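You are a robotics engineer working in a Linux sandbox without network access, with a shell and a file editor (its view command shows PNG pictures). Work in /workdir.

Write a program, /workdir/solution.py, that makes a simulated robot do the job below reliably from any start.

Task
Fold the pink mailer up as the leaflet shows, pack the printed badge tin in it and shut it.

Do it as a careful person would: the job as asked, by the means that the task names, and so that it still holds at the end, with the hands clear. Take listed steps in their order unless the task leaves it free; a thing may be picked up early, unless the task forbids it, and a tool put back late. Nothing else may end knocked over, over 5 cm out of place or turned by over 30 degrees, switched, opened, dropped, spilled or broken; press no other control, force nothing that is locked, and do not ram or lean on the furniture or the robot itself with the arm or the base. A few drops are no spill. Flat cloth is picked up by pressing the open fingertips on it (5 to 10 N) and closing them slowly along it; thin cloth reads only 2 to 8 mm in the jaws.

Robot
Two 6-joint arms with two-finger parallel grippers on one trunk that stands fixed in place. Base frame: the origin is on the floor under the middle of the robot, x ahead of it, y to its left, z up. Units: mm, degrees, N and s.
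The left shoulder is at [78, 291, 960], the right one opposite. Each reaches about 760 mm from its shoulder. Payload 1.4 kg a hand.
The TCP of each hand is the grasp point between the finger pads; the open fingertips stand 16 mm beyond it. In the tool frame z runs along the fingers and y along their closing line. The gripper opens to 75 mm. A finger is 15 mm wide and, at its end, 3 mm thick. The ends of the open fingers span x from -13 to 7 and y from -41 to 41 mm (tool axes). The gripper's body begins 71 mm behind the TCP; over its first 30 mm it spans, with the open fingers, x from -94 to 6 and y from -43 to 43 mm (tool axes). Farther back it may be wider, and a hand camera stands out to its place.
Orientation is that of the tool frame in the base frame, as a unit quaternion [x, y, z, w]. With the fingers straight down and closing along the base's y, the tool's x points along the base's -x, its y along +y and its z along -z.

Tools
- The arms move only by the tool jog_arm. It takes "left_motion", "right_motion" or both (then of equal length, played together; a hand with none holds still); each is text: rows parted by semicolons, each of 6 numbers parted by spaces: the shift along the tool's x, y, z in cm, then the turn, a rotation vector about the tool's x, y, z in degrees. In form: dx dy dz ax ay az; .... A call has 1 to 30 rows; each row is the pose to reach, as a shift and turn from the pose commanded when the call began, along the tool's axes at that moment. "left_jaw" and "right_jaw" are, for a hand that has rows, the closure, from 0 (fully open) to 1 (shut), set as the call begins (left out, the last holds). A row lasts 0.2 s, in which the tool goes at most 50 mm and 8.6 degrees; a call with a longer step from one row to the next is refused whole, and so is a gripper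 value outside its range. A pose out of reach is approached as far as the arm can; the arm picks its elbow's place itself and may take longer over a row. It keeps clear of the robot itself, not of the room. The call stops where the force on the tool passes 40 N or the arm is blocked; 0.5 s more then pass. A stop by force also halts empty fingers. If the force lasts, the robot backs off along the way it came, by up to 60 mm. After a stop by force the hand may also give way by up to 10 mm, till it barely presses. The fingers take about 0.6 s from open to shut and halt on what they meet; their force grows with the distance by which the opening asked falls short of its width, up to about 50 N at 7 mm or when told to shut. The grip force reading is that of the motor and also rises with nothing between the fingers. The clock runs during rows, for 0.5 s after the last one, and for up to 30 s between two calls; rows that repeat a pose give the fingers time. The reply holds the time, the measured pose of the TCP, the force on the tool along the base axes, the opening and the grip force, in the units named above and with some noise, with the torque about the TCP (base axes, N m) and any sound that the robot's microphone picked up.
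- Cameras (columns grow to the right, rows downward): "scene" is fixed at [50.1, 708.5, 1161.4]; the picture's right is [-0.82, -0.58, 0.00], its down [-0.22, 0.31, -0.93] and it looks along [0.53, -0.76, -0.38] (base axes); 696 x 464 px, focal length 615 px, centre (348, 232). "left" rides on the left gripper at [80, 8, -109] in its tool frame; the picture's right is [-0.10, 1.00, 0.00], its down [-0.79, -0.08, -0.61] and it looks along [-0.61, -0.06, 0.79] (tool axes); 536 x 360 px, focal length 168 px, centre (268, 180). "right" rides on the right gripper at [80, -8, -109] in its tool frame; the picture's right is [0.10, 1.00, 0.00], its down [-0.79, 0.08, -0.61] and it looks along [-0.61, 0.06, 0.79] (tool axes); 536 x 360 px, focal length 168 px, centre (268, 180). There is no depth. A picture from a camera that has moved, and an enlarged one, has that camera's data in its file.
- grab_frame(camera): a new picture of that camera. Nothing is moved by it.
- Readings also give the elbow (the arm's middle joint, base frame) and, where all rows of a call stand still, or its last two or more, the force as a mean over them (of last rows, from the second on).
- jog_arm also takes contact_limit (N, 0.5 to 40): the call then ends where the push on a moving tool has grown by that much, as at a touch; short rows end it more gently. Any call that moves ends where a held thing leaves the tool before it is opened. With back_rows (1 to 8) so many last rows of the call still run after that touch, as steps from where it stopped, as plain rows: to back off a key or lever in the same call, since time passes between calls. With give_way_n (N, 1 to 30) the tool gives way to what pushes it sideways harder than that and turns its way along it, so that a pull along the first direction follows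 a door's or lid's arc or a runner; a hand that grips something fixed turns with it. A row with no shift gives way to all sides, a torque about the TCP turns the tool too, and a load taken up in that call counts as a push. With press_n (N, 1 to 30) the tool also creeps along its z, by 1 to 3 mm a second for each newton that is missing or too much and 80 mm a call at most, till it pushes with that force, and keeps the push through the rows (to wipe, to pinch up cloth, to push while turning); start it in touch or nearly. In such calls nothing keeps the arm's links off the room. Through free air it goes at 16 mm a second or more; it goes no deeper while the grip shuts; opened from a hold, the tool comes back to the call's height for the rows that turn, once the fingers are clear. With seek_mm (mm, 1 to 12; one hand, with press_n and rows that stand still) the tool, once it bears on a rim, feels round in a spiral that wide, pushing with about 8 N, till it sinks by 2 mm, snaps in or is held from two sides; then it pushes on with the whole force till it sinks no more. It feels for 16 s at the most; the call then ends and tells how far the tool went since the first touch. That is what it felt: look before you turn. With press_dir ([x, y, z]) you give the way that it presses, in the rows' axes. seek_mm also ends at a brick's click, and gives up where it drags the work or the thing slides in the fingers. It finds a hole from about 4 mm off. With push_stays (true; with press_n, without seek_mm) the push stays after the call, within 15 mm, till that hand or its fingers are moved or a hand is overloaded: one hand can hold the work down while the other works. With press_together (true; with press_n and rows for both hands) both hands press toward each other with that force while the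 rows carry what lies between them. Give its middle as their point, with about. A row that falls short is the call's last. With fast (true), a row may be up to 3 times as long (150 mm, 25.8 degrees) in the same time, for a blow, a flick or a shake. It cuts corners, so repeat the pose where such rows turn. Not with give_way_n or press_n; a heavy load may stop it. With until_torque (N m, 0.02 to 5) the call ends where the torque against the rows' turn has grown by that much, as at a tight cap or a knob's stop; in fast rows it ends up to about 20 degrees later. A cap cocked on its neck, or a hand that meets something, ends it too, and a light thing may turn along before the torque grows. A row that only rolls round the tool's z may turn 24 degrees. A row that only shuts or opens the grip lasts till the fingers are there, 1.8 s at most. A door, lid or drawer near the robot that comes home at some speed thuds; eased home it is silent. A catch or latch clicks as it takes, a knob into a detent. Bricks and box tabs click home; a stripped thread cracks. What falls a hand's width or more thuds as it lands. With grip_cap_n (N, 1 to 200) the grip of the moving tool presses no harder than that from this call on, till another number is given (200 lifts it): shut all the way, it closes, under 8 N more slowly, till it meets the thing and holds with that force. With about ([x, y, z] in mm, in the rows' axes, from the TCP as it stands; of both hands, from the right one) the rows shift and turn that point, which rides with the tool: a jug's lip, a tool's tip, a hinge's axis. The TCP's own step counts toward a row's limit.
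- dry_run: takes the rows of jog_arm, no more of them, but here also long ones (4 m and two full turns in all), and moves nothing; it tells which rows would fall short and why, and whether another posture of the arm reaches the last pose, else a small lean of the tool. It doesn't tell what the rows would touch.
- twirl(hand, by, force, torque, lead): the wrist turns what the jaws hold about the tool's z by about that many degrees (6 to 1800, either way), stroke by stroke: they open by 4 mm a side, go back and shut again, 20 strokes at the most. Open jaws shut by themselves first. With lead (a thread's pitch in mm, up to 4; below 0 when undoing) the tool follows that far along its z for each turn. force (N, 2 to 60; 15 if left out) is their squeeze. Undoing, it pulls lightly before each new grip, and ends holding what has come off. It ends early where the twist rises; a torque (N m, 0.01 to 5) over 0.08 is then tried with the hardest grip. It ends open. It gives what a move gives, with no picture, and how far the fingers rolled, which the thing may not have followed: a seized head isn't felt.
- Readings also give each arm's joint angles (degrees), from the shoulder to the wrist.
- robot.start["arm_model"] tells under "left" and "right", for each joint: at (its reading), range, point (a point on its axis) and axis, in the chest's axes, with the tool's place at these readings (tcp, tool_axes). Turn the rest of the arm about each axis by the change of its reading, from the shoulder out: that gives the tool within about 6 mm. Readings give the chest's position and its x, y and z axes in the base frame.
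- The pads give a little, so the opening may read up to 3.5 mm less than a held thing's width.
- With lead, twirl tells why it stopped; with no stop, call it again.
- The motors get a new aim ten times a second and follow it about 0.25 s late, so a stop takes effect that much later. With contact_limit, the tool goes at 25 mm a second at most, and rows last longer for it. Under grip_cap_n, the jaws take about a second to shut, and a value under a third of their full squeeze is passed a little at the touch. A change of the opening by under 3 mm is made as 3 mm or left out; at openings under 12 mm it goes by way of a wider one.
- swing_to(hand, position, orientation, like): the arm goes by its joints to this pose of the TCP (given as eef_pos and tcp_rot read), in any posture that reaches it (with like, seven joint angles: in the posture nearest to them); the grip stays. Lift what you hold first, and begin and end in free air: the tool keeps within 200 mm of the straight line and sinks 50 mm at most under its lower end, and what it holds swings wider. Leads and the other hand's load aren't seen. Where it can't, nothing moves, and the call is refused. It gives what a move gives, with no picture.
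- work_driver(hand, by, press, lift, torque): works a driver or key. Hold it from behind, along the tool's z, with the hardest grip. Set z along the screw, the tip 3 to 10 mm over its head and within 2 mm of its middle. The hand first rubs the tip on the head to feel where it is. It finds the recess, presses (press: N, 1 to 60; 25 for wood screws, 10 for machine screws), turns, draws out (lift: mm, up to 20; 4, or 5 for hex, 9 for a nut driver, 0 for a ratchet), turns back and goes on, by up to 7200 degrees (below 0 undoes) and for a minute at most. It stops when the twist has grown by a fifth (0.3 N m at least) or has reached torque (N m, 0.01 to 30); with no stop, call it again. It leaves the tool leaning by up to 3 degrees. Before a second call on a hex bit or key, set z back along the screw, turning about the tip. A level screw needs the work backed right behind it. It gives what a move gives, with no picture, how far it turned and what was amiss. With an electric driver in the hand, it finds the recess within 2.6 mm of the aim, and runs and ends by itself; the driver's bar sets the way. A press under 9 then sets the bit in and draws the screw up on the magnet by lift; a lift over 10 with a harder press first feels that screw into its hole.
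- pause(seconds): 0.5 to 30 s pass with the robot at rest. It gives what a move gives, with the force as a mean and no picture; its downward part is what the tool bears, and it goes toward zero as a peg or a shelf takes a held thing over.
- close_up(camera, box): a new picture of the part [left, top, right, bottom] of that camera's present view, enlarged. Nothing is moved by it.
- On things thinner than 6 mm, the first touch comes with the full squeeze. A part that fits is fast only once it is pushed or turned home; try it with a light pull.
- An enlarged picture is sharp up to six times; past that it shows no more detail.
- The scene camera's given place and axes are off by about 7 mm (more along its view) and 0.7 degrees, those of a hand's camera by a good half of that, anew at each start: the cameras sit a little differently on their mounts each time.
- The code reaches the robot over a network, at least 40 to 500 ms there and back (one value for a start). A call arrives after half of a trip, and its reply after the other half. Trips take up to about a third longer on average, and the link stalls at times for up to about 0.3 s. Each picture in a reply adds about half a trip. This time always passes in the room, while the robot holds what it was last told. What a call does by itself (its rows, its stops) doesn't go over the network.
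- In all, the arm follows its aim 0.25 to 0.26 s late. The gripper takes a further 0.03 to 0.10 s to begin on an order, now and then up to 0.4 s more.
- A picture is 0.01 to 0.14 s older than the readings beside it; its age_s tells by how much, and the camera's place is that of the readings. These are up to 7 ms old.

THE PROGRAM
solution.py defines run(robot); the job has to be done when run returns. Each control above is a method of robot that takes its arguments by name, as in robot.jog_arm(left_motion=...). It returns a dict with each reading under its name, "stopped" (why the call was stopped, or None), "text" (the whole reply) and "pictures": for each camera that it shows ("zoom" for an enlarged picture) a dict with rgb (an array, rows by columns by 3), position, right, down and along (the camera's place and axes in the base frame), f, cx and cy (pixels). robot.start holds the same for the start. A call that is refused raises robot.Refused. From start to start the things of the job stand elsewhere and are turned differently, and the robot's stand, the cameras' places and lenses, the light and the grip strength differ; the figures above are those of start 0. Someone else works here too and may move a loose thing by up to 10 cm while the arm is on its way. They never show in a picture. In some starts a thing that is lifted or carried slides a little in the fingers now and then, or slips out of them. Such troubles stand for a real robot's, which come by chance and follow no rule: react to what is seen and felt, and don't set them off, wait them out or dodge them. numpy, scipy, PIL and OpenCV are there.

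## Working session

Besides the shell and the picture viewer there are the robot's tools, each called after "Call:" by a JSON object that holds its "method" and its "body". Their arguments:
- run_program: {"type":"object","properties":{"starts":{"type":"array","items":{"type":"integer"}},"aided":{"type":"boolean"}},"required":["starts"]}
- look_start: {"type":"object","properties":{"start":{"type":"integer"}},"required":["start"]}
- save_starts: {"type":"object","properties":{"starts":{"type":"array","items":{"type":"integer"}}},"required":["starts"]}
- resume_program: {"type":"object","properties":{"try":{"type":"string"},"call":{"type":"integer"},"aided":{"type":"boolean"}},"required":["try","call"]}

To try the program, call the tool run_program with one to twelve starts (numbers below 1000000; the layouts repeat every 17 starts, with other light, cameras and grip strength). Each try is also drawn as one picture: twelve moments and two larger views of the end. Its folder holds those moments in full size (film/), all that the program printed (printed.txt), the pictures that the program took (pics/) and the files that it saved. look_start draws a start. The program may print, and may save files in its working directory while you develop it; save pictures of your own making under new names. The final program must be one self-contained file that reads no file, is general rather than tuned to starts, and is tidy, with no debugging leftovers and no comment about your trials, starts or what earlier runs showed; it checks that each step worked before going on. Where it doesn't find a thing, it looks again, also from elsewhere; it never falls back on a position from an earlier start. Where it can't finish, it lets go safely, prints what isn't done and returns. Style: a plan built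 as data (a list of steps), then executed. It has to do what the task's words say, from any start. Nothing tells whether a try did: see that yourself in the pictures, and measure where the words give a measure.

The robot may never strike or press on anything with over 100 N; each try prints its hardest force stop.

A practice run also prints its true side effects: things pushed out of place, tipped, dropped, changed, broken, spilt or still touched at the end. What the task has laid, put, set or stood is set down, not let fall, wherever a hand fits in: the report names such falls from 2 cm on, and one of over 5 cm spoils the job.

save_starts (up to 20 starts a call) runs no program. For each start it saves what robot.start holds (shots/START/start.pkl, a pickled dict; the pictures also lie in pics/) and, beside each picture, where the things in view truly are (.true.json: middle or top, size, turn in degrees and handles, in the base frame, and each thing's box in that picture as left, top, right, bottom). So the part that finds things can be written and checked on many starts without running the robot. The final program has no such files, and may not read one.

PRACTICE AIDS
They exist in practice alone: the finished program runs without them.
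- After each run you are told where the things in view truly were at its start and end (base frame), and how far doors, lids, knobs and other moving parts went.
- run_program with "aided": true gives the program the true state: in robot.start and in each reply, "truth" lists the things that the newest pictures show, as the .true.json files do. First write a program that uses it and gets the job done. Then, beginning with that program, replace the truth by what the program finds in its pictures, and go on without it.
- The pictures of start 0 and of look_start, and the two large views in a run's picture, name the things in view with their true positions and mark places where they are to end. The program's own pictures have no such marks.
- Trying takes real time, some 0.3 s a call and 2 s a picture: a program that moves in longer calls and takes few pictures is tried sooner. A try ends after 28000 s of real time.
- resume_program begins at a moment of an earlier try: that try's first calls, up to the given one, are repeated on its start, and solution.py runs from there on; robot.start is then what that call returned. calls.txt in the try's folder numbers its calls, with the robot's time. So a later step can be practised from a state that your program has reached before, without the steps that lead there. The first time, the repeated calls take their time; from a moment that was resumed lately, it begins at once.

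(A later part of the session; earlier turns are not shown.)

```bash
cd /workdir && cat fin/j_walls.py
```

```text
# ---------------------------------------------------------------- the back and front walls and their ears

def sprung(angle):
    """Where a crease comes to rest after it was folded to an angle."""
    return 0.6 * angle - 7


def peel_ear(job, hand, ear, y):
    """Lifts a flat ear off the table by the friction of one finger pad on its edge."""
    s, force, top = OUT[hand], 8 + job.attempt, 52 if job.attempt else 65
    job.expect(ear, 0, 22, 50)

    def pad(out, z):
        return at_tip(attitude(hand, 10), (s * out, y, z), 40, s * X)

    job.travel(hand, pad(150, 40), 40)
    job.move(hand, pad(150, 6), mm=12)
    job.move(hand, pad(150, 0.8), pad(143, 0.5), pad(142, 0), push=[NO_PUSH, NO_PUSH, (-s * force, 0, -2)], mm=2)
    job.sweep(hand, lambda a: pad(90 + 52 * cos(a), 0.8 + 52 * sin(a)), 0, top,
              lambda a: (-s * force * cos(a), 0, -force * sin(a)))
    job.move(hand, push=NO_PUSH)
    job.move(hand, pad(158, 57), mm=8)
    job.look()


def lever_wall(job, hand, wall, top, lean, bent):
    """Raises a flat wall a little, by pinching one of its ears and using that as a crank."""
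    s, ear, y = OUT[hand], f"{hand} {wall} ear", math.copysign(79, PANELS[wall].crease[1])
    if job.angles[ear] < 12:
        peel_ear(job, hand, ear, y)
    if job.angles[ear] < 12:
        return
    grip = riding(wall, {}, astride(ear, {ear: bent}, (s * 120, y), turn(Y, s * (90 - bent)) @ attitude(hand, 0, lean)))
    job.expect(wall, 0, sprung(top), top)
    job.expect(ear, 10, bent / 2 + 3, 50)
    job.travel(hand, shifted(backed(grip({}), 45), s * 8, 0, 0), FULL_GAP)
    job.move(hand, shifted(grip({}), s * 8, 0, 2), mm=12)
    job.move(hand, shifted(grip({}), s * 4, 0, 1), grip({}), gap=30)
    job.move(hand, gap=0)
    job.sweep(hand, lambda a: grip({wall: a}), 0, top, step=4, dwell=2)
    job.sweep(hand, lambda a: grip({wall: a}), top, top / 2, step=6)
    job.move(hand, gap=60)
    job.move(hand, shifted(backed(job.here(hand), 50), s * 10, 0, 0), mm=12)
    job.look()


def push_back_wall(job, hand, top, dwell, spot_at, tilt_at):
    """Folds the back wall over with the flank of the shut fingers, which come in from the side under the lid."""
    s, rest = OUT[hand], job.angles["back"]

    def tool_at(angle):
        rot = turn(Z, -s * ramp(angle, (35, 75), (10, 0))) @ attitude(hand, tilt_at(angle))
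        return touch(["lid", hand + " wing", "back", "tuck"], {"back": angle}, spot_at(angle) * (s, 1), rot, 110)

    def push_at(angle):
        crease = 3.6 * min(max(angle - rest + 20, 0) * np.clip((angle - rest + 2) / 6, 0, 1), 25 + 0.42 * angle)
        way = turn(X, angle) @ (Z - ramp(angle, (92, 102, 140, 160), (0, 0.75, 0.6, 0.1)) * Y)
        return way * (crease + ramp(angle, (130, 140), (0, 150))) / (spot_at(angle)[1] - 56)

    after = min(sprung(top), 89)
    job.expect("back", rest - 10, after, after + 14)
    first, out = tool_at(rest - 3), 140 - spot_at(rest - 3)[0]
    job.travel(hand, shifted(first, s * (out + 25), 0, 40), 0)
    job.move(hand, shifted(first, s * out, 0, 10), first, mm=12)
    job.sweep(hand, tool_at, rest - 3, top, push_at, step=3, dwell=6)
    job.sweep(hand, tool_at, top, top - 14, lambda a: 0.85 * push_at(a), step=7, dwell=dwell)
    job.sweep(hand, tool_at, top - 14, after - 6, step=8)
    job.move(hand, shifted(job.here(hand), s * (155 - spot_at(after - 6)[0]), 0, 10), mm=19)
    job.look()


def raise_back_wall(job, hand):
    push_back_wall(job, hand, 100, 0,
                   lambda a: np.array([ramp(a, (30, 80), (80, 50)), ramp(a, (30, 80), (163, 170))]), lambda a: 66)


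def crease_back_wall(job, hand):
    job.expect(hand + " back ear", -24, -4, 36)
    job.expect(OTHER[hand] + " back ear", -28, -12, 8)
    push_back_wall(job, hand, 166, 70,
                   lambda a: np.array([ramp(a, (55, 100), (55, 25)),
                                       ramp(a, (50, 85, 98, 130, 150), (180, 168, 162, 113, 104))]),
                   lambda a: ramp(a, (100, 140), (70, 30)))


def push_through(job, hand, tool_at, way_at, start, end):
    """Follows an arc in stages, pushing the harder the more the hand lags; gives the angle that it reached."""
    arm, reached_angle, force = job.arms[hand], start, 2
    angles = steps(start - 10, end + 15, 1)
    tips = np.array([tip_of(job.frame @ tool_at(angle)) for angle in angles])
    for _ in range(int((end - start) / 9.4) + 3):
        goal = min(reached_angle + 15, end)
        job.sweep(hand, tool_at, min(reached_angle + 3, goal), goal, lambda a: force * way_at(a), step=3.5)
        reached_angle, k = angles[norm(tips - tip_of(arm.tool), axis=1).argmin()], abs(angles - goal).argmin()
        onward = unit(tips[k + 1] - tips[k - 1])
        stiffness = 1000 / ((jacobian(hand, arm.q) @ onward) ** 2 / STIFFNESS).sum()
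        force = np.clip(force + stiffness * (tips[k] - tip_of(arm.tool)) @ onward, 0, 15)
        if reached_angle >= end - 2:
            break
    return reached_angle


def push_front_wall(job, hand, top):
    """Folds the front wall over with the flank of the shut fingers, which take it at its raised edge."""
    s, rest = OUT[hand], job.angles["front"]

    def tool_at(angle):
        edge, face = apply(panel_frames({"front": angle})["front"], [(s * 25, -109.3, 0), (s * 25, -99.5, 0)])
        edge, face = edge - (0, 2.5, ramp(edge[2], (8, 25), (4, 11))), face + (0, -2, 3.5)
        return at_tip(attitude(hand, 38, ramp(angle, (30, 90), (10, 0)), 90),
                      edge + (face - edge) * ramp(angle, (85, 105), (0, 1)))

    def way_at(angle):
        return turn(X, -angle) @ (Z + ramp(angle, (20, 70, 130, 160), (1, 0.15, 0.15, 0)) * Y)

    job.expect("front", 0, min(sprung(top), 87), sprung(top) + 14)
    job.travel(hand, shifted(tool_at(rest), 0, -8, 50), 0)
    job.move(hand, shifted(tool_at(rest), 0, -8, 0), tool_at(rest), mm=8)
    top = push_through(job, hand, tool_at, way_at, rest, top)
    job.sweep(hand, tool_at, top, sprung(top) - 5, step=8)
    job.move(hand, shifted(job.here(hand), 0, -5, 45), mm=19)
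    job.look()


def crease_front_wall(job, hand):
    job.expect(hand + " front ear", -28, -8, 12)
    job.expect(OTHER[hand] + " front ear", -28, -14, 8)
    push_front_wall(job, hand, 156)


def flatten_ear(job, hand):
    """Bends a front ear back into line with its wall, which it would else keep from folding over."""
    ear, wall = hand + " front ear", max(job.angles["front"], 62)
    bent, upright, hold = job.angles[ear], {"front": 90}, job.holds[OTHER[hand]]
    grip = riding(ear, upright, astride(ear, upright, (OUT[hand] * 118, -86), attitude(hand, 10, 0, 90)))

    def tool_at(stage):
        return grip({"front": ramp(stage, (0, 6, 12, 20), (wall, 90, 90, 65)),
                     ear: ramp(stage, (0, 12, 16), (bent, -28, 0))})

    job.expect(ear, -15, 0, bent + 10)
    job.expect("front", 30, job.angles["front"], wall + 10)
    first = at_tip(tool_at(0)[:3, :3], tip_of(grip(job.angles)))
    job.travel(hand, backed(first, 40), 45)
    job.move(hand, first, mm=12)
    job.move(hand, tool_at(0), gap=12, mm=3)
    job.move(hold.hand, push=NO_PUSH)
    job.move(hand, gap=0)
    job.move(hold.hand, push=-hold.force * Z)
    job.move(hand, *map(tool_at, range(13)), mm=19)
    job.move(hand, *map(tool_at, range(12, 21)), mm=19)
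    job.move(hand, gap=45)
    job.move(hand, backed(job.here(hand), 50), mm=12)
    job.look()


def fold_ear(job, hand, wall):
    """Pushes an ear right round, so that it springs back to stand square to its wall."""
    s, ear, before, behind = OUT[hand], f"{hand} {wall} ear", job.angles, np.sign(PANELS[wall].crease[1])
    leaning = min(before[wall] - 3, 71)
    out, tilt, leans = (135, 46, (28, 20)) if wall == "back" else (128, 42, (0, 0))

    def angles_at(angle):
        return {**before, ear: angle, wall: ramp(angle, (90, 168), (before[wall], leaning - 2))}

    def tool_at(angle):
        tool = touch([ear], angles_at(angle), (s * ramp(angle, (0, 40), (out, 128)), behind * 79),
                     attitude(hand, ramp(angle, (0, 60), (tilt, 35)), ramp(angle, (-10, 40), leans), 90), 40)
        return shifted(tool, 0, 0, max(0, 8 - tip_of(tool)[2]))

    job.expect(ear, before[ear] - 10, 91, 104)
    job.expect(wall, 36, leaning, 92)
    first = shifted(tool_at(before[ear]), 0, behind * 11, 0)
    job.travel(hand, shifted(backed(first, 55), s * 20, 0, 0), 0)
    job.move(hand, first, mm=12)
    job.sweep(hand, tool_at, before[ear], 168, lambda a: panel_frames(angles_at(a))[ear][:3, 2] * (0.5 + a / 168), 7, 3)
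    job.sweep(hand, tool_at, 168, 80, step=10)
    job.move(hand, shifted(backed(job.here(hand), 50), s * 20, 0, 0), mm=12)
    job.look()


def square_walls(job, hand):
    """Pushes the front and back walls upright again."""
    s, front, back = OUT[hand], job.angles["front"], job.angles["back"]

    def on_front(angle):
        return touch(["front"], {"front": angle}, (s * 55, -98), attitude(hand, 35, 0, 90), 30)

    def on_back(angle):
        return touch(["lid", hand + " wing"], {"back": angle}, (s * 85, 160), attitude(hand, 58, 8, 50), 70)

    if front < 85:
        job.expect("front", front - 6, 87, 96)
        job.travel(hand, shifted(on_front(front - 12), 0, 0, 50), 0)
        job.move(hand, on_front(front - 12), mm=12)
        job.sweep(hand, on_front, front - 12, 91, lambda a: 1.5 * Y, step=4)
        job.move(hand, on_front(75), shifted(on_front(75), s * 30, 0, 50), push=NO_PUSH, mm=19)
    if back < 86:
        job.expect("back", back - 6, 88, 96)
        job.travel(hand, stance(hand, 170, 0, 110, 45, 0, 45), 0)
        job.move(hand, shifted(on_back(back - 8), s * 80, 0, 10), on_back(back - 8), mm=19)
        job.sweep(hand, on_back, back - 8, 90, lambda a: -0.8 * Y, step=4)
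        job.move(hand, on_back(78), shifted(on_back(78), s * 90, 0, 10), push=NO_PUSH, mm=19)
    job.look()


# ---------------------------------------------------------------- the side walls

SPRUNG_OPEN = [(a, 0, 0) for a in range(0, 36, 5)] + [(a, c, c) for a in (40, 47, 54) for c in range(0, 65, 8)]


def side_creases(hand):
    return tuple(f"{hand} {part}" for part in ("outer", "top", "inner"))


def rock(job, hand):
    """Tips the box over a flat side flap by its front wall, so that the flap stays a little raised."""
    s = OUT[hand]
    grip, crease = astride("front", job.angles, (s * 35, -84), attitude(hand, -5, 0, 90)), s * 93.2 * X

    def tool_at(angle):
        return pose(turn(Y, s * angle), crease) @ shifted(grip, *-crease)

    job.expect(hand + " outer", 0, 27, 45)
    job.withdraw([OTHER[hand]], OUT_OF_THE_WAY)
    job.travel(hand, backed(grip, 60), 40)
    pinch(job, hand, grip)
    job.sweep(hand, tool_at, 0, 55, lambda a: -2 * Z, dwell=2)
    job.sweep(hand, tool_at, 55, 0, step=6)
    job.move(hand, gap=40)
    job.lift(hand, 90)
    job.look()


def curl_flap(job, hand):
    """Rolls a side flap up and over the ears with one finger, which takes it at its raised edge."""
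    s, (outer, top, inner) = OUT[hand], side_creases(hand)

    def flap(roll):
        return panel_frames(dict(zip((outer, top, inner), np.clip(roll - np.array([0, 90, 180]), 0, 90))))[inner]

    def tool_at(roll):
        edge, face = apply(flap(roll), [(s * 204.8, 0, 0), (s * 193, 0, 0)])
        edge, face = edge + (s * 3, 0, -16), face + (s * ramp(roll, (150, 200), (2, 0)), 0, 3)
        return at_tip(attitude(hand, ramp(roll, (40, 110), (20, 0)), ramp(roll, (30, 70), (15, 28))),
                      edge + (face - edge) * ramp(roll, (70, 95), (0, 1)), 62, -s * X)

    def push_at(roll):
        way = flap(roll)[:3, :3] @ (Z - s * X * ramp(roll, (20, 70), (0.8, 0.1)))
        return way * ramp(roll, (25, 88, 100), (1, 1.5, 3))

    first = tool_at(job.angles[outer])
    job.travel(hand, shifted(first, s * 12, 0, 50), 62)
    job.move(hand, shifted(first, s * 12, 0, 0), first, mm=10)
    job.sweep(hand, tool_at, job.angles[outer], 245, push_at, step=4.5)


def curl_sprung_flap(job, hand):
    """Brings a side flap that has sprung open, still curled, back over the ears between both fingers."""
    s, outer = OUT[hand], hand + " outer"
    cradle = riding(outer, {outer: 90}, at_tip(attitude(hand, 15, 20), (s * 95, 0, 42), 44, s * X))
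    start = job.angles[outer] - 6
    job.travel(hand, shifted(cradle({outer: start}), s * 35, 0, 45), 44)
    job.move(hand, cradle({outer: start}), mm=10)
    job.sweep(hand, lambda a: cradle({outer: a}), start, 90, lambda a: -2 * s * X)
    job.move(hand, stance(hand, 76, 0, 36, 5, 25, 0), stance(hand, 87, 0, 22, 0, 28, 0),
             push=[(-s, 0, -3), (s, 0, -2)], mm=5)


def roll_side(job, hand):
    """Curls a side flap over the ears, pinches it flat and rubs its tabs down into the floor's slots."""
    creases, straddling = side_creases(hand), stance(hand, 90, 0, 18, 0, 28, 0)
    job.expect_one_of(creases, [(90, 80, 99), *SPRUNG_OPEN])
    (curl_sprung_flap if job.angles[creases[1]] + job.angles[creases[2]] > 50 else curl_flap)(job, hand)
    job.clicks = 0
    job.move(hand, *(between(job.here(hand), straddling, t) for t in (0.2, 0.5, 0.8, 1)), gap=30, push=NO_PUSH, mm=19)
    job.lift(job.holds.pop(OTHER[hand]).hand, 12)
    # The card's snap as it is pinched flat may stop the arm.
    with contextlib.suppress(Setback):
        job.move(hand, gap=0)
    job.move(hand, straddling, gap=0, mm=19)
    job.move(hand, gap=0, grip_cap_n=11 + 2 * job.attempt)
    with contextlib.suppress(Setback):
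        for force in range(12, 31, 3):
            job.move(hand, push=-force * Z)
            if job.clicks or tip_of(job.arms[hand].tool)[2] < TABLE + 10:
                break
    job.move(hand, push=NO_PUSH)
    job.move(hand, gap=FULL_GAP, grip_cap_n=200)
    job.move(hand, backed(job.here(hand), 75), mm=19)
    job.lift(OTHER[hand], 90)
    job.look()


def close_side(job, hand):
    """Rolls a side wall, and presses on it above both its tabs so that they click home."""
    creases, on_top = side_creases(hand), stance(hand, 88, 0, 57, -2, 5, 90)
    if job.angles[creases[0]] < 76:
        if min(job.angles["front"], job.angles["back"]) < 84:
            square_walls(job, hand)
        roll_side(job, hand)
    if job.angles[creases[0]] < 76:
        return
    keep_hold(job, None)
    job.travel(hand, shifted(on_top, 0, 0, 35), 50)
    job.move(hand, on_top, mm=8)
    job.move(hand, on_top, on_top, on_top, push=(-2 * OUT[hand], 0, -15 - 2 * job.attempt), mm=19)
    job.lift(hand, 95)
    if not job.clicks:
        job.expect_one_of(creases, SPRUNG_OPEN[::-1])
    before = job.place
    job.look()
    # A box that has shifted has dodged the push.
    if job.clicks and norm(job.place - before) < 6:
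        job.locked.update(dict.fromkeys((*creases, hand + " front ear", hand + " back ear"), 90))
        job.angles.update(job.locked)


def side_locked(hand):
    return lambda job: hand + " inner" in job.locked


# ---------------------------------------------------------------- packing

def tin_in_box(job):
    """Looks whether the tin lies in the box, clear of where the lid's flaps will come down."""
    job.travel("right", stance("right", 40, -15, 130, 5, 5, 90), FULL_GAP)
    seen = find_tin([job.view(job.shoot("right"))], job.place[:2], 50, BOARD)
    if seen is None:
        return False
    job.tin = seen
    return (abs(apply(inv(job.frame) @ on_table(seen), TIN_RIM[:, :3]) - 6 * Y)[:, :2] < (79, 56)).all()


def pack_tin(job):
    """Sets the tin down in the box, with the wrist leant away from the upright lid on the way."""
    if not (job.attempt and tin_in_box(job)):
        goal = shifted(take_tin(job, job.place, (6,)), 0, 3, BOARD)
        leant = at_tip(turn(X, 5) @ goal[:3, :3], tip_of(goal) + 2 * Y)
        over_the_wall = [(175, 0, 14), (175, 0, 68), (0, 0, 68)] if norm((job.tin - job.place)[:2]) > 60 else []
        way = [shifted(leant, *by) for by in (*over_the_wall, (0, 0, 6))]
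        carry_tin(job, shifted(job.here("right"), 0, 0, 14), *way, goal)
        if not tin_in_box(job):
            raise Setback("the tin is not seen to lie in the box")
    job.look()
```

```bash
cd /workdir && cat fin/e_find.py
```

```text
# ---------------------------------------------------------------- finding things, and the arms' errors

CELL = 4.0
GROUND = np.mgrid[0:900:CELL, -560:720:CELL].transpose(1, 2, 0)
Sighting = namedtuple("Sighting", "shot camera weight")


def from_above(view, image, ground, height):
    """A picture's values at points of a level plane, and how squarely it shows them, from 0 to 1."""
    points = np.insert(ground, 2, TABLE + height, axis=-1)
    local = apply(inv(view.camera), points)
    return sample(image, view.pixels(local)), view.cells(local)[2] * unit(view.camera[:3, 3] - points)[..., 2] ** 3


def find_blank(views):
    """The rough place of the flat blank: where its shape covers most pink and least else."""
    votes, count = 0, 0.05
    for view in views:
        pink, shown = from_above(view, view.pink, GROUND, BOARD)
        votes, count = votes + np.sign(pink - 0.1) * shown, count + shown
    around = np.mgrid[-280:281:CELL, -280:281:CELL].transpose(1, 2, 0)
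    fits = []
    for yaw in range(-270, 90, 4):
        shape = (panel_at(around @ turn(Z, yaw)[:2, :2]) >= 0).astype(np.float32)
        score = cv2.filter2D(np.float32(votes / count), -1, shape / shape.sum(), borderType=cv2.BORDER_CONSTANT)
        fits.append((score.max(), *GROUND.reshape(-1, 2)[score.argmax()], yaw))
    if max(fits)[0] < 0.25:
        raise Setback("the flat mailer is not to be seen")
    return np.array(max(fits)[1:])


def sight_blank(shot, view, place):
    """The camera's pose in the frame of the flat blank, from the blank's rim alone; None if it doesn't fit."""
    flat, x = standing(place, {}), np.zeros(6)
    for reach in (24, 18, 13, 9, 6, 4, 3, 2, 2):
        rim, share = view.match(inv(view.camera @ from_six(x)) @ flat, reach, RIM_OUTERMOST)
        x, information = robust_step(lambda x: view.misses(inv(view.camera @ from_six(x)) @ flat, rim),
                                     x, np.zeros(6), np.repeat([30.0, 5.0], 3), reach / 8)
    if share < 0.8 or len(rim.panel) < 70:
        return None
    doubt = inv(information) + np.diag(np.repeat([0.3, 0.1], 3) ** 2)
    return Sighting(shot, inv(on_table(place)) @ view.camera @ from_six(x), inv(np.linalg.cholesky(doubt)))


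def fit_errors(rounds, places):
    """Both arms' errors from rounds of sightings, the blank's place in each round, and the misfit of the last."""
    size = 2 * len(ERRORS)

    def misses(x):
        errors = dict(zip(HANDS, x[:size].reshape(2, -1)))
        parts = [(errors[hand] - ERRORS) / ERRORS_SPREAD for hand in HANDS]
        for sightings, place in zip(rounds, x[size:].reshape(-1, 3)):
            parts += [weight @ to_six(inv(on_table(place) @ camera) @ true_camera(shot, errors[shot.hand]))
                      for shot, camera, weight in sightings]
        return np.concatenate(parts)

    fit = least_squares(misses, np.r_[ERRORS, ERRORS, np.ravel(places)], method="lm", ftol=1e-3)
    misfit = np.sqrt(np.mean(fit.fun[-6 * len(rounds[-1]):] ** 2))
    return dict(zip(HANDS, fit.x[:size].reshape(2, -1))), list(fit.x[size:].reshape(-1, 3)), misfit


TIN = np.array([95.0, 55.0, 24.0])
TIN_RIM = np.array(list(along_outline(TIN[:2] / 2 * [(1, -1), (1, 1), (-1, 1), (-1, -1)], 3)))
TIN_RIM = TIN_RIM[(abs(TIN_RIM[:, :2]) < TIN[:2] / 2 - 12).any(1)]


def find_tin(views, near, within, height=0.0):
    """The place of the tin, a white oblong with a pink print, or None if it isn't seen so near to a point."""
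    around = np.mgrid[-within - 70:within + 70:3.0, -within - 70:within + 70:3.0].transpose(1, 2, 0)
    light, printed, count = 0, 0, 0.01
    for view in views:
        green, square = from_above(view, np.log(view.rgb[..., 1] + 20), around + near, height + TIN[2])
        pink = from_above(view, view.pink, around + near, height + TIN[2])[0]
        level = cv2.blur(green * square, (75, 75)) / (cv2.blur(square, (75, 75)) + 1e-6)
        light = light + square * np.where(pink < 0.1, np.clip(green - level, -0.15, 0.25), 0)
        printed, count = printed + square * (pink > 0.3), count + square
    light, printed = (np.float32(image / count) for image in (light, printed))
    allowed = (norm(around, axis=-1) < within) & (cv2.dilate(cv2.blur(printed, (5, 5)), np.ones((11, 11))) > 0.2)
    patch, fits = np.mgrid[-72:73:3.0, -72:73:3.0].transpose(1, 2, 0), []
    for yaw in range(-90, 90, 6):
        beyond = (abs(patch @ turn(Z, yaw)[:2, :2]) - TIN[:2] / 2).max(-1)
        border, ring = (beyond < 0) & (beyond > -12), (beyond > 4) & (beyond < 16)
        score = cv2.filter2D(light, -1, border / border.sum() - ring / ring.sum()) * allowed
        fits.append((score.max(), *(around + near).reshape(-1, 2)[score.argmax()], yaw))
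    return refine_tin(views, np.array(max(fits)[1:]), height) if max(fits)[0] > 0.14 else None


def refine_tin(views, guess, height):
    """Fits the tin's place to those edges of its top that stand against what lies behind it."""
    def pixels(view, place, points):
        return view.pixels(apply(inv(view.camera) @ on_table(place), points + (height + TIN[2]) * Z))

    place, out = guess, np.cross(TIN_RIM[:, 3:], Z)
    for reach in (7, 4, 2):
        edges = []
        for view in views:
            frame = inv(view.camera) @ shifted(on_table(place), 0, 0, height + TIN[2])
            far = (unit(inv(frame)[:3, 3] - TIN_RIM[:, :3]) * out).sum(1) < 0.1
            point, way = np.hsplit(TIN_RIM[far & view.cells(apply(frame, TIN_RIM[:, :3]))[2]], 2)
            if len(point):
                pixel, green = pixels(view, place, point), view.rgb[..., 1] / 255
                normal = unit(pixels(view, place, point + way) - pixel)[:, ::-1] * (-1, 1)
                offset, steep = nearest_drop(green, green / 2, pixel, normal, reach)
                edges.append((view, point, pixel + normal * offset[:, None], normal * (steep[:, None] > 0.02)))
        if edges:
            place = robust_step(lambda x: np.concatenate(
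                [((pixels(view, x, point) - pixel) * normal).sum(1) for view, point, pixel, normal in edges]),
                place, guess, np.full(3, 6.0), reach / 3)[0]
    return place


class Stand(namedtuple("Stand", "frame right left")):
    """The leaflet's stand: the frame of its sloping face, x pointing into it, and its ends along y."""

    def clearance(self, points):
        x, y, _ = np.moveaxis(apply(inv(self.frame), points), -1, 0)
        return np.max([-x, self.right - y, y - self.left], 0)


def stand_frame(x, yaw, slope):
    return pose(turn(Z, yaw) @ turn(Y, slope), (x, 0, TABLE))


def find_stand(views, place):
    """The leaflet's stand: the sloping plane on which all views agree about its pink drawings."""
    drawings = []
    for view in views:
        camera = inv(on_table(place)) @ view.camera
        rays = view.rays(np.mgrid[:view.size[0], :view.size[1]].T) @ camera[:3, :3].T
        blank = panel_at(camera[:3, 3] + rays * camera[2, 3] / np.maximum(-rays[..., 2:], 0.01)) >= 0
        blank = cv2.dilate(blank.astype(np.uint8), np.ones((9, 9))) > 0
        drawings.append((view.pink > 0.12) & (view.pink < 0.5) & ~blank)
    sheet = np.mgrid[0:1, -300:700:8, 15:200:8].reshape(3, -1).T

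    def accord(plane):
        pink, other = 0, 0
        for view, drawing in zip(views, drawings):
            row, column, shown = view.cells(apply(inv(view.camera) @ stand_frame(*plane), sheet))
            pink, other = pink + (shown & drawing[row, column]), other + (shown & ~drawing[row, column])
        return pink * (pink - 1 - 0.3 * other)

    def discord(plane):
        return -accord(plane).sum()

    best = min(itertools.product(range(440, 940, 20), range(-28, 29, 7), [32]), key=discord)
    simplex = best + np.vstack([np.zeros(3), np.diag([10, 4, 4])])
    fit = minimize(discord, best, method="Nelder-Mead", options={"initial_simplex": simplex, "maxfev": 120})
    if fit.fun > -300:
        raise Setback("the leaflet's stand is not to be seen")
    drawn = sheet[accord(fit.x) > 0.3 * accord(fit.x).max(), 1]
    return Stand(stand_frame(*fit.x), drawn.min() - 50, drawn.max() + 50)


def find_table_edge(views, axis, start, span):
    """Where the table or the sight of it ends, from a start toward the robot (axis 0) or to the right (axis 1)."""
    along = np.arange(start, start - 330, -3.0)
    ground = np.stack(np.meshgrid(along, np.arange(*span, 4.0), indexing="ij"), -1)[..., ::1 - 2 * axis]
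    line, count = 0, 0
    for view in views:
        colour, square = from_above(view, np.log(view.rgb + 20), ground, 0)
        square = np.minimum(square[2:], square[:-2]) * (from_above(view, view.pink, ground, 0)[0][:-2] < 0.08)
        line, count = line + square * (abs(colour[2:] - colour[:-2]).max(-1) > 0.06), count + square
    ended = (line.sum(1) > 0.55 * count.sum(1)) | (count.mean(1) < 0.15)
    return along[1 + np.argmax(np.r_[ended, True])]
```

```bash
cd /workdir && cat fin/h_lay.py fin/g_job.py fin/z_plan.py
```

```text
# ---------------------------------------------------------------- looking round and laying the work out

BENCHES = [(370, 70, -90), (370, 200, -90), (400, -60, -90), (420, 110, -90)]
SURVEY = [(200, -20, 200, 0, 5, 60), (150, -20, 180, 25, 20, 90), (130, 10, 150, 30, -10, 20),
          (150, 10, 150, 5, 25, 0), (170, -30, 120, 35, -8, 100), (210, 0, 120, -10, 12, 80)]
PIVOT = np.array([0, 47.0, 0])


def calibrate(job, bench):
    """Sights the flat blank from many sides, which tells the errors of both arms; gives the views."""
    shots, views = [], []
    job.anchor()
    for values in SURVEY:
        job.play({hand: Move(job.route(hand, on_table(bench) @ stance(hand, *values)), 0) for hand in HANDS}, 40)
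        shots += [job.shoot(hand) for hand in HANDS]
        views += [job.view(shot) for shot in shots[-2:]]
    place = find_blank(views + [job.scene_view()])
    sightings = [seen for seen in map(sight_blank, shots, views, itertools.repeat(place)) if seen]
    if min(sum(seen.shot.hand == hand for seen in sightings) for hand in HANDS) < 3:
        raise Setback("the flat mailer's outline is not clear")
    errors, places, misfit = fit_errors(job.rounds + [sightings], job.round_places + [place])
    if misfit > 2:
        raise Setback("the views of the mailer disagree")
    job.rounds, job.round_places, job.place = job.rounds + [sightings], places, places[-1]
    job.angles = dict.fromkeys(CREASES, 0.0)
    for hand, arm in job.arms.items():
        arm.errors = errors[hand]
        arm.aim = arm.tool
    for shot, view in zip(shots, views):
        view.camera = true_camera(shot, errors[shot.hand])
    return views


def survey(job):
    views = calibrate(job, BENCHES[job.attempt % len(BENCHES)])
    job.stand, job.tin = find_stand(views, job.place), find_tin(views, (420, 0), 450)
    if job.tin is None:
        raise Setback("the tin is not to be seen")
    job.front_edge = find_table_edge(views, 0, job.place[0] - 30, (-200, 400))
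    job.right_edge = find_table_edge(views, 1, job.tin[1] - 55, (job.front_edge + 20, 700))
    choose_sites(job)


def recalibrate(job):
    calibrate(job, (370, np.clip(job.place[1], 0, 80), -90))


def off_stand(job, place):
    """A place of the flat blank, drawn toward the robot as far as the stand demands."""
    room = -apply(inv(job.stand.frame) @ on_table(place), RIM)[:, 0].max()
    return np.asarray(place, float) - X * max(0, 3 - room) / job.stand.frame[0, 0]


def choose_flat_site(job):
    """Where the back wall is to be raised: the floor on the table, and room for both hands."""
    poses, x = Rehearsal(job, BACK_WALL_STEPS).poses[::2], max(345, job.front_edge + 78)

    def cost(site):
        return abs(site - (x, 40, -87)) @ (1 / 20, 1 / 20, 1 / 3)

    sites = [site if job.stand.clearance(apply(on_table(site), RIM)).min() > 20 else off_stand(job, site)
             for site in np.mgrid[x - 60:x + 1:20, -160:321:20, -99:-62:4].reshape(3, -1).T]
    best = (-math.inf, None)
    for site in sorted(sites, key=cost):
        if 8 - cost(site) < best[0]:
            break
        ease = min(8, *(job.ease(hand, on_table(site) @ tool) for hand, tool in poses))
        best = max(best, (ease - cost(site), site), key=lambda option: option[0])
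    return best[1]


def choose_sites(job):
    """Where the blank is to be turned square, where its back wall is to be raised, and where the box is to be built."""
    job.flat_site = x, y, yaw = choose_flat_site(job)
    job.turning_site = off_stand(job, (x, max(y, 40), yaw))
    job.box_site = np.array([max(400, job.front_edge + 115), 40, -90])


def drag_course(job):
    """Places of the flat blank on its way to lying square, clear of the stand: first as it shifts, then as it turns."""
    first, last = (np.r_[apply(on_table(place), PIVOT)[:2], place[2]] for place in (job.place, job.turning_site))
    middle = np.r_[last[:2], first[2]]
    return [[off_stand(job, place - turn(Z, place[2]) @ PIVOT)
             for place in np.linspace(a, b, int(norm((b - a) / (15, 15, 5))) + 2)[1:]]
            for a, b in ((first, middle), (middle, last))]


def drag(job, spots, course, force=8):
    """Presses a fingertip of one hand or both on spots of the card and takes it over the table through these places."""
    paths = {}
    for hand, spot in spots.items():
        tips = [apply(on_table(place), spot + (BOARD + 3) * Z) for place in [job.place, *course]]
        rots = [turn(Z, -90) @ attitude(hand, tilt, lean, 90) for tilt in (28, 42) for lean in (0, -10, 10, 20)]
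        rot = max(rots, key=lambda rot: min(12, *(job.ease(hand, at_tip(rot, tip)) for tip in tips)))
        paths[hand] = [at_tip(rot, tip) for tip in tips]
    job.play({hand: Move(job.route(hand, shifted(path[0], 0, 0, 40), EARLY), 0) for hand, path in paths.items()}, 40)
    job.play({hand: Move(path[:1] * 3, push=[NO_PUSH, -force * Z]) for hand, path in paths.items()}, 12)
    job.play({hand: Move(path[1:], push=force * (0.45 * unit(np.diff(path, axis=0)[:, :3, 3]) - Z))
              for hand, path in paths.items()}, 10)
    job.place = course[-1]
    job.play({hand: Move([path[-1], path[-1], shifted(path[-1], 0, 0, 40)], push=[-force * Z, NO_PUSH])
              for hand, path in paths.items()}, 14)


def turning_spot(hand, yaw):
    """A spot well on the card, as far to a hand's side of the pivot as can be when the blank is turned so."""
    spots = [PIVOT + radius * turn(Z, -yaw) @ Y * SIDE[hand] for radius in range(130, 60, -5)]
    patch = np.mgrid[-10:11:2, -10:11:2, 0:1].reshape(3, -1).T
    return next(spot for spot in spots if (panel_at(spot + patch) >= 0).all())


def lay_out(job):
    shift, swing = drag_course(job)
    if norm(shift[-1] - job.place) > 45:
        drag(job, {"left" if job.place[1] + shift[-1][1] > 0 else "right": 0.75 * PIVOT}, shift)
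    else:
        swing = swing[:math.ceil(len(swing) / math.ceil(len(swing) / 13))]
        drag(job, {hand: turning_spot(hand, (job.place[2] + swing[-1][2]) / 2) for hand in HANDS}, shift + swing)
    job.look()


def slide_past_stand(job):
    way_round = [off_stand(job, job.flat_site)] * int(job.place[1] - job.flat_site[1] > 40)
    drag(job, {hand: turning_spot(hand, -90) for hand in HANDS}, way_round + [job.flat_site])
    job.look()


def slide_forward(job):
    drag(job, {hand: (OUT[hand] * 132, -25, 0) for hand in HANDS}, np.linspace(job.place, job.box_site, 8)[1:])
    job.look()


def close_to(place, site):
    return (abs(place - site) < (12, 22, 5)).all()


def lies_at(site):
    return lambda job: close_to(job.place, getattr(job, site))


# ---------------------------------------------------------------- the tin

def tin_room(job):
    """Gives, for a place of the tin, how far it is from all that the mailer and the hands will pass over."""
    lane = np.mgrid[0:251:10, -120:71:10, 0:1].reshape(3, -1).T
    places = sum(drag_course(job), [off_stand(job, job.flat_site), job.flat_site])
    busy = np.vstack([apply(on_table(place), RIM[RIM_OUTERMOST]) for place in places]
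                     + [apply(on_table(job.box_site), lane)])
    return lambda tin: (abs(apply(inv(on_table(tin)), busy)[:, :2]) - TIN[:2] / 2).max(1).min()


def tin_grip(job, leans, *places):
    """The easiest grip on the tin, in its own frame, for taking it between places, with its ease."""
    grips = [at_tip(turn(Z, half) @ attitude("right", tilt, lean, 90), (0, 0, 9))
             for half, tilt, lean in itertools.product((0, 180), (-10, 5, 20, 35), leans)]
    eases = [min(job.ease("right", shifted(on_table(place) @ grip, 0, 0, z)) for place in places for z in (0, 60))
             for grip in grips]
    return max(zip(eases, grips), key=lambda option: min(option[0], 10) + option[0] / 50 - 30 * abs(option[1][2, 1]))


def seek_tin(job):
    views = []
    for y in (0, -120, 120):
        point = (np.clip(job.tin[0] - 60, 340, 430), np.clip(job.tin[1] + y, -380, -150), TABLE + 150)
        job.play({"right": Move(job.route("right", at_tip(turn(Z, y / 4) @ HAND_DOWN, point)), FULL_GAP)}, 40)
        views.append(job.view(job.shoot("right")))
        tin = find_tin(views, job.tin[:2], 140 * len(views))
        if tin is not None:
            job.tin = tin
            return
    raise Setback("the tin is not to be seen")


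def take_tin(job, place, leans):
    """Grips the tin so that it can be set down at a place, either way round; gives the tool's pose there."""
    for _ in range(4):
        goals = sorted((np.add(place, half * Z) for half in (0, 180)), key=lambda goal: -cos(goal[2] - job.tin[2]))
        options = [(*tin_grip(job, leans, job.tin, goal), goal) for goal in goals]
        ease, grip, goal = max(options, key=lambda option: min(option[0], 10))
        if ease < 1:
            raise Setback("the tin is out of reach")
        tool = inv(job.frame) @ on_table(job.tin) @ grip
        job.travel("right", shifted(tool, 0, 0, 60), FULL_GAP)
        seen = find_tin([job.view(job.shoot("right"))], job.tin[:2], 130)
        if seen is None:
            seek_tin(job)
            continue
        off, job.tin = seen - job.tin, seen
        if norm(off[:2]) < 5 and abs(sin(off[2])) < 0.09:
            job.move("right", tool, mm=12)
            job.move("right", gap=TIN[1] - 5)
            check_tin_held(job)
            job.arms["right"].gripping = True
            return inv(job.frame) @ on_table(goal) @ grip
    raise Setback("the tin doesn't stay where it is seen")


def check_tin_held(job):
    if not -3 < job.arms["right"].gap - TIN[1] < 4:
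        raise Setback("the tin is not in the fingers")


def carry_tin(job, *path):
    """Takes the gripped tin along a path and sets it down at its end."""
    arm = job.arms["right"]
    grip = inv(arm.aim) @ on_table(job.tin)
    try:
        for tool in path:
            job.play({"right": Move(job.route("right", job.frame @ tool))})
            check_tin_held(job)
    finally:
        tin = arm.tool @ grip
        job.tin = np.r_[tin[:2, 3], math.degrees(math.atan2(tin[1, 0], tin[0, 0]))]
    job.move("right", push=-3 * Z)
    job.move("right", gap=TIN[1] + 9, push=NO_PUSH)
    job.lift("right", 80)


def park_tin(job):
    room = tin_room(job)

    def merit(place):
        corners = apply(on_table(place), TIN_RIM[:, :3])
        return min(room(place), job.stand.clearance(corners).min() - 15, corners[:, 1].min() - job.right_edge,
                   corners[:, 0].min() - job.front_edge, 30) - norm(np.subtract(place[:2], (470, -250))) / 20

    if job.attempt:
        seek_tin(job)
    if room(job.tin) < 15:
        x, y, _ = max(itertools.product(range(330, 551, 15), range(-380, -179, 15), [90]), key=merit)
        goal = take_tin(job, (x, y, 90), (0, -12, 12))
        carry_tin(job, shifted(job.here("right"), 0, 0, 14), shifted(goal, 0, 0, 14), goal)
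        seek_tin(job)
    if room(job.tin) < 5:
        raise Setback("the tin is still in the way")


# ---------------------------------------------------------------- the robot at work

NO_PUSH = np.zeros(3)
EARLY, LATE = (0, 0.375), (0.625, 1)
# Stances from which a hand's camera sees the mailer: out to its side, y, z, tilt, lean, spin.
LOOKOUTS = [(200, -25, 140, 10, 30, 20), (205, 0, 150, 16, 5, 85), (180, 20, 110, 25, 12, 45),
            (220, -10, 190, 0, 22, 55)]
LEVEL_WITH_LID, FACING_WING = (160, 10, 70, 52, 0, 90), (85, -25, 140, 10, 28, 0)
OUT_OF_THE_WAY = (265, 0, 150, 16, 5, 85)


class Job(Rig):
    """The robot with what it knows of the table, the tin and the mailer; it moves in the mailer's frame."""

    def __init__(self, robot):
        super().__init__(robot)
        self.place, self.angles, self.unsure, self.locked = None, dict.fromkeys(CREASES, 0.0), {}, {}
        self.tin = self.stand = self.front_edge = self.right_edge = None
        self.turning_site = self.flat_site = self.box_site = None
        self.rounds, self.round_places, self.holds, self.attempt = [], [], {}, 0

    @property
    def frame(self):
        return on_table(self.place)

    @property
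    def bench(self):
        """A frame at the mailer that is square to the robot and within reach of both hands."""
        return on_table((np.clip(self.place[0], 350, 430), np.clip(self.place[1], -280, 280), -90))

    def here(self, hand):
        return inv(self.frame) @ self.arms[hand].aim

    def move(self, hand, *path, gap=None, push=None, mm=20, **options):
        push = None if push is None else np.asarray(push) @ self.frame[:3, :3].T
        self.play({hand: Move([self.frame @ tool for tool in path] or None, gap, push)}, mm, **options)

    def route(self, hand, goal, turning=(0, 1)):
        """A straight way for the fingertips to a pose in the base frame; the hand turns over the given part of it."""
        arm, shares = self.arms[hand], np.arange(1, 8) / 8
        first, last = arm.solve(arm.aim)[0], arm.solve(goal)[0]
        return [at_tip(arm_points(hand, first + (last - first) * ramp(share, turning, (0, 1)))[-1][:3, :3],
                       tip_of(arm.aim) * (1 - share) + tip_of(goal) * share) for share in shares] + [goal, goal]

    def travel(self, hand, tool, gap):
        self.play({hand: Move(self.route(hand, self.frame @ tool, EARLY), gap)}, 40)

    def ease(self, hand, tool):
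        """How far a pose in the base frame is from the joints' limits, the robot's trunk and the stand."""
        hub, camera, _, tip = points = apply(tool, [WRIST_IN_TOOL, (88, 0, -120), (-85, 0, -80), (0, 0, TIP)])
        trunk = min(hub[0] - ramp(abs(hub[1]), (120, 200), (245, 195)), camera[0] - 180, tip[0] - 190)
        return min(self.arms[hand].solve(tool)[1], trunk / 2, self.stand.clearance(points).min() / 2 - 20)

    def withdraw(self, hands, lookout):
        goals = {hand: self.bench @ stance(hand, *lookout) for hand in hands}
        gap = FULL_GAP if lookout == FACING_WING else 0
        self.play({hand: Move(self.route(hand, goal, LATE), gap) for hand, goal in goals.items()}, 40)
        if any((apart(goal, self.arms[hand].tool) > (10, 4)).any() for hand, goal in goals.items()):
            self.anchor()

    def views(self, hands, lookout):
        self.withdraw(hands, lookout)
        return [self.view(self.shoot(hand)) for hand in hands]

    def expect(self, crease, low, likely, high):
        """Notes where a crease may be at the next look."""
        self.expect_one_of((crease,), [likely, *steps(low, high, 2 if crease in ("back", "lid") else 4)])

    def expect_one_of(self, creases, options):
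        """Notes the angles that some creases may have together at the next look, the likeliest first."""
        self.unsure[creases] = [dict(zip(creases, np.atleast_1d(option))) for option in options]

    def likely_angles(self):
        return {**self.angles, **{crease: a for options in self.unsure.values() for crease, a in options[0].items()}}

    def best_lookouts(self):
        if self.angles["lid"] > 65:
            return [LEVEL_WITH_LID, *LOOKOUTS[1:]]
        if any((hand + " wing",) in self.unsure for hand in HANDS) and self.holds:
            return [FACING_WING, *LOOKOUTS[2:]]
        return LOOKOUTS[1:]

    def look(self):
        """Finds the mailer's place and creases anew with the free hands; where it isn't seen, from elsewhere too."""
        self.angles, hands = self.likely_angles(), [hand for hand in HANDS if hand not in self.holds]
        views, lookouts, unsure = self.views(hands, LOOKOUTS[0]), self.best_lookouts(), []
        for number, (span, enough) in enumerate(((24, 0.8), (48, 0.76), (120, 0.7))):
            views += self.views(hands, lookouts[number])
            if self.angles["back"] < 10:
                self.place, span = find_blank(views) if number else self.place, 32
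            elif number:
                unsure = [[{crease: a + off} for off in range(-28, 21, 4)]
                          for crease, a in self.angles.items() if crease not in self.locked]
            place, angles, share = fit_mailer(views, self.place, self.angles, [*self.unsure.values(), *unsure], span)
            if share > enough:
                self.place, self.angles, self.unsure = place, {**angles, **self.locked}, {}
                return
        raise Setback("the mailer is not to be seen as expected")

    def sweep(self, hand, tool_at, start, end, push_at=lambda angle: NO_PUSH, step=5, dwell=0):
        """Follows tool poses and pushes that are given for each angle, and stays so many rows at the end."""
        angles = [*steps(start, end, step)] + [end] * dwell
        self.move(hand, *map(tool_at, angles), push=[*map(push_at, angles)], mm=1.6 * step)

    def lift(self, hand, height):
        """Raises the fingertips to a height, going on once more if the card's release jolts a hand."""
        def rise():
            aim = self.arms[hand].aim
            top = shifted(aim, 0, 0, max(0, TABLE + height - tip_of(aim)[2]))
            self.play({hand: Move([aim, top], push=NO_PUSH)}, 12)

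        try:
            rise()
        except Setback:
            rise()

    def back_off(self, hand):
        tools = [backed(self.arms[hand].aim, by) for by in (55, 40, 20, 0)]
        self.play({hand: Move([max(tools, key=lambda tool: min(self.ease(hand, tool), 0))])}, 12)

    def let_go(self):
        """Frees both hands from whatever they touch, a holding hand last, and takes them aside."""
        gaps, self.holds = {hand: hold.gap for hand, hold in self.holds.items()}, {}
        for hand in sorted(HANDS, key=lambda hand: hand in gaps) if self.stand else ():
            gap = gaps.get(hand, FULL_GAP if self.arms[hand].gap > 1 else 0)
            aside = self.bench @ stance(hand, *LOOKOUTS[0])
            for act in (lambda: self.play({hand: Move(push=NO_PUSH)}),
                        lambda: self.play({hand: Move(gap=gap)}, grip_cap_n=200),
                        lambda: self.back_off(hand),
                        lambda: self.lift(hand, 125),
                        lambda: self.play({hand: Move(self.route(hand, aside, LATE))})):
                with contextlib.suppress(Setback, self.robot.Refused):
                    act()
        self.anchor()


# ---------------------------------------------------------------- the plan

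# A step's goal is a test, or the ranges in which creases have to rest; a step without one checks itself.
Step = namedtuple("Step", "name hold act arguments goal tries", defaults=((), None, 3))
ON_FLOOR, ON_FLAP = Press("right", 65, -20, 60, 42, 0, 24), Press("right", 170, 0, 72, 35, 0, 28)
BY_BACK_WALL = Press("right", 45, 27, 13, 38, 13, 26)
INSIDE = {hand: Press(hand, 42, -8, 30, 30, 7, 16) for hand in HANDS}
CLAMP = {hand: Clamp(hand, 28, 12) for hand in HANDS}
BACK_WALL_STEPS = [
    Step("lift the back wall", ON_FLOOR, lever_wall, ("left", "back", 64, -14, 48), {"back": (20, 100)}, 5),
    Step("raise the back wall", ON_FLOOR, raise_back_wall, ("left",), {"back": (42, 100)}),
    Step("crease the back wall", ON_FLAP, crease_back_wall, ("left",), {"back": (80, 100)}, 4),
]
PLAN = [
    Step("find the mailer, the tin and the leaflet", None, survey, tries=4),
    Step("set the tin aside", None, park_tin, tries=5),
    Step("lay the blank square before the robot", None, lay_out, (), lies_at("turning_site"), 9),
    Step("give the blank room beside the leaflet", None, slide_past_stand, (), lies_at("flat_site")),
    Step("sight the blank where it lies now", None, recalibrate),
    *BACK_WALL_STEPS,
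    Step("slide the blank forward", None, slide_forward, (), lies_at("box_site")),
    Step("lift the front wall", BY_BACK_WALL, lever_wall, ("left", "front", 44, 12, 57), {"front": (13, 100)}, 5),
    Step("raise the front wall", BY_BACK_WALL, push_front_wall, ("left", 92), {"front": (38, 100)}),
    Step("straighten the left front ear", BY_BACK_WALL._replace(force=14), flatten_ear, ("left",),
         {"left front ear": (-20, 10)}),
    Step("crease the front wall", BY_BACK_WALL, crease_front_wall, ("left",), {"front": (80, 100)}, 4),
    *(Step(f"fold the {hand} {wall} ear in", INSIDE[OTHER[hand]], fold_ear, (hand, wall),
           {f"{hand} {wall} ear": (83, 110)}) for hand in HANDS for wall in ("front", "back")),
    Step("square the walls", INSIDE["left"], square_walls, ("right",), {"front": (78, 95), "back": (78, 95)}),
    *(Step(f"lift the {hand} side flap", None, rock, (hand,), {hand + " outer": (15, 100)}) for hand in HANDS),
    *(Step(f"roll the {hand} side over the ears and lock it", INSIDE[OTHER[hand]], close_side, (hand,),
           side_locked(hand), 4) for hand in ("right", "left")),
    Step("pack the tin", None, pack_tin, tries=4),
    *(step for hand, site in (("left", (388, 41, -84)), ("right", (380, -40, -96))) for step in (
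        Step(f"bring the {hand} wing within reach", CLAMP[OTHER[hand]], carry_box, site),
        Step(f"bend the {hand} wing", CLAMP[OTHER[hand]], bend_wing, (hand,), {hand + " wing": (48, 100)}),
        Step(f"crease the {hand} wing", CLAMP[OTHER[hand]], crease_wing, (hand,), {hand + " wing": (84, 105)}))),
    Step("bend the tuck flap", CLAMP["left"], bend_tuck, ("right",), {"tuck": (14, 100)}),
    Step("crease the tuck flap", CLAMP["left"], crease_tuck, ("right",), {"tuck": (64, 100)}),
    Step("bring the box between the hands", CLAMP["left"], carry_box, (390, 0, -94)),
    Step("crease the lid", None, crease_lid, ("right",), {"lid": (28, 100)}),
    Step("tuck the flap in", None, shut_lid, ("right",), {"lid": (70, 100)}),
    Step("press the lid home", None, press_lid_home, ("left",), {"lid": (88, 100)}, 5),
    Step("take the hands away", None, Job.withdraw, (HANDS, LOOKOUTS[-1])),
]


def reached(job, goal):
    if callable(goal):
        return goal(job)
    return all(low <= job.angles[crease] <= high for crease, (low, high) in goal.items())


def carry_out(job, step):
    """Works at a step until its goal is seen to be reached."""
    trouble = "it doesn't stay as it should"
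    for job.attempt in range(step.tries):
        if step.goal and reached(job, step.goal):
            return
        try:
            keep_hold(job, step.hold)
            step.act(job, *step.arguments)
            if not step.goal or reached(job, step.goal):
                return
        except (Setback, job.robot.Refused) as setback:
            trouble = setback
            job.let_go()
            if job.front_edge is not None:
                job.look()
    raise Setback(trouble)


def run(robot):
    job = Job(robot)
    for number, step in enumerate(PLAN):
        try:
            carry_out(job, step)
        except (Setback, robot.Refused) as setback:
            job.let_go()
            print(f"Stopped: {setback}. Not done: " + "; ".join(left.name for left in PLAN[number:]) + ".")
            return
    print("The mailer is folded, packed and shut.")
```

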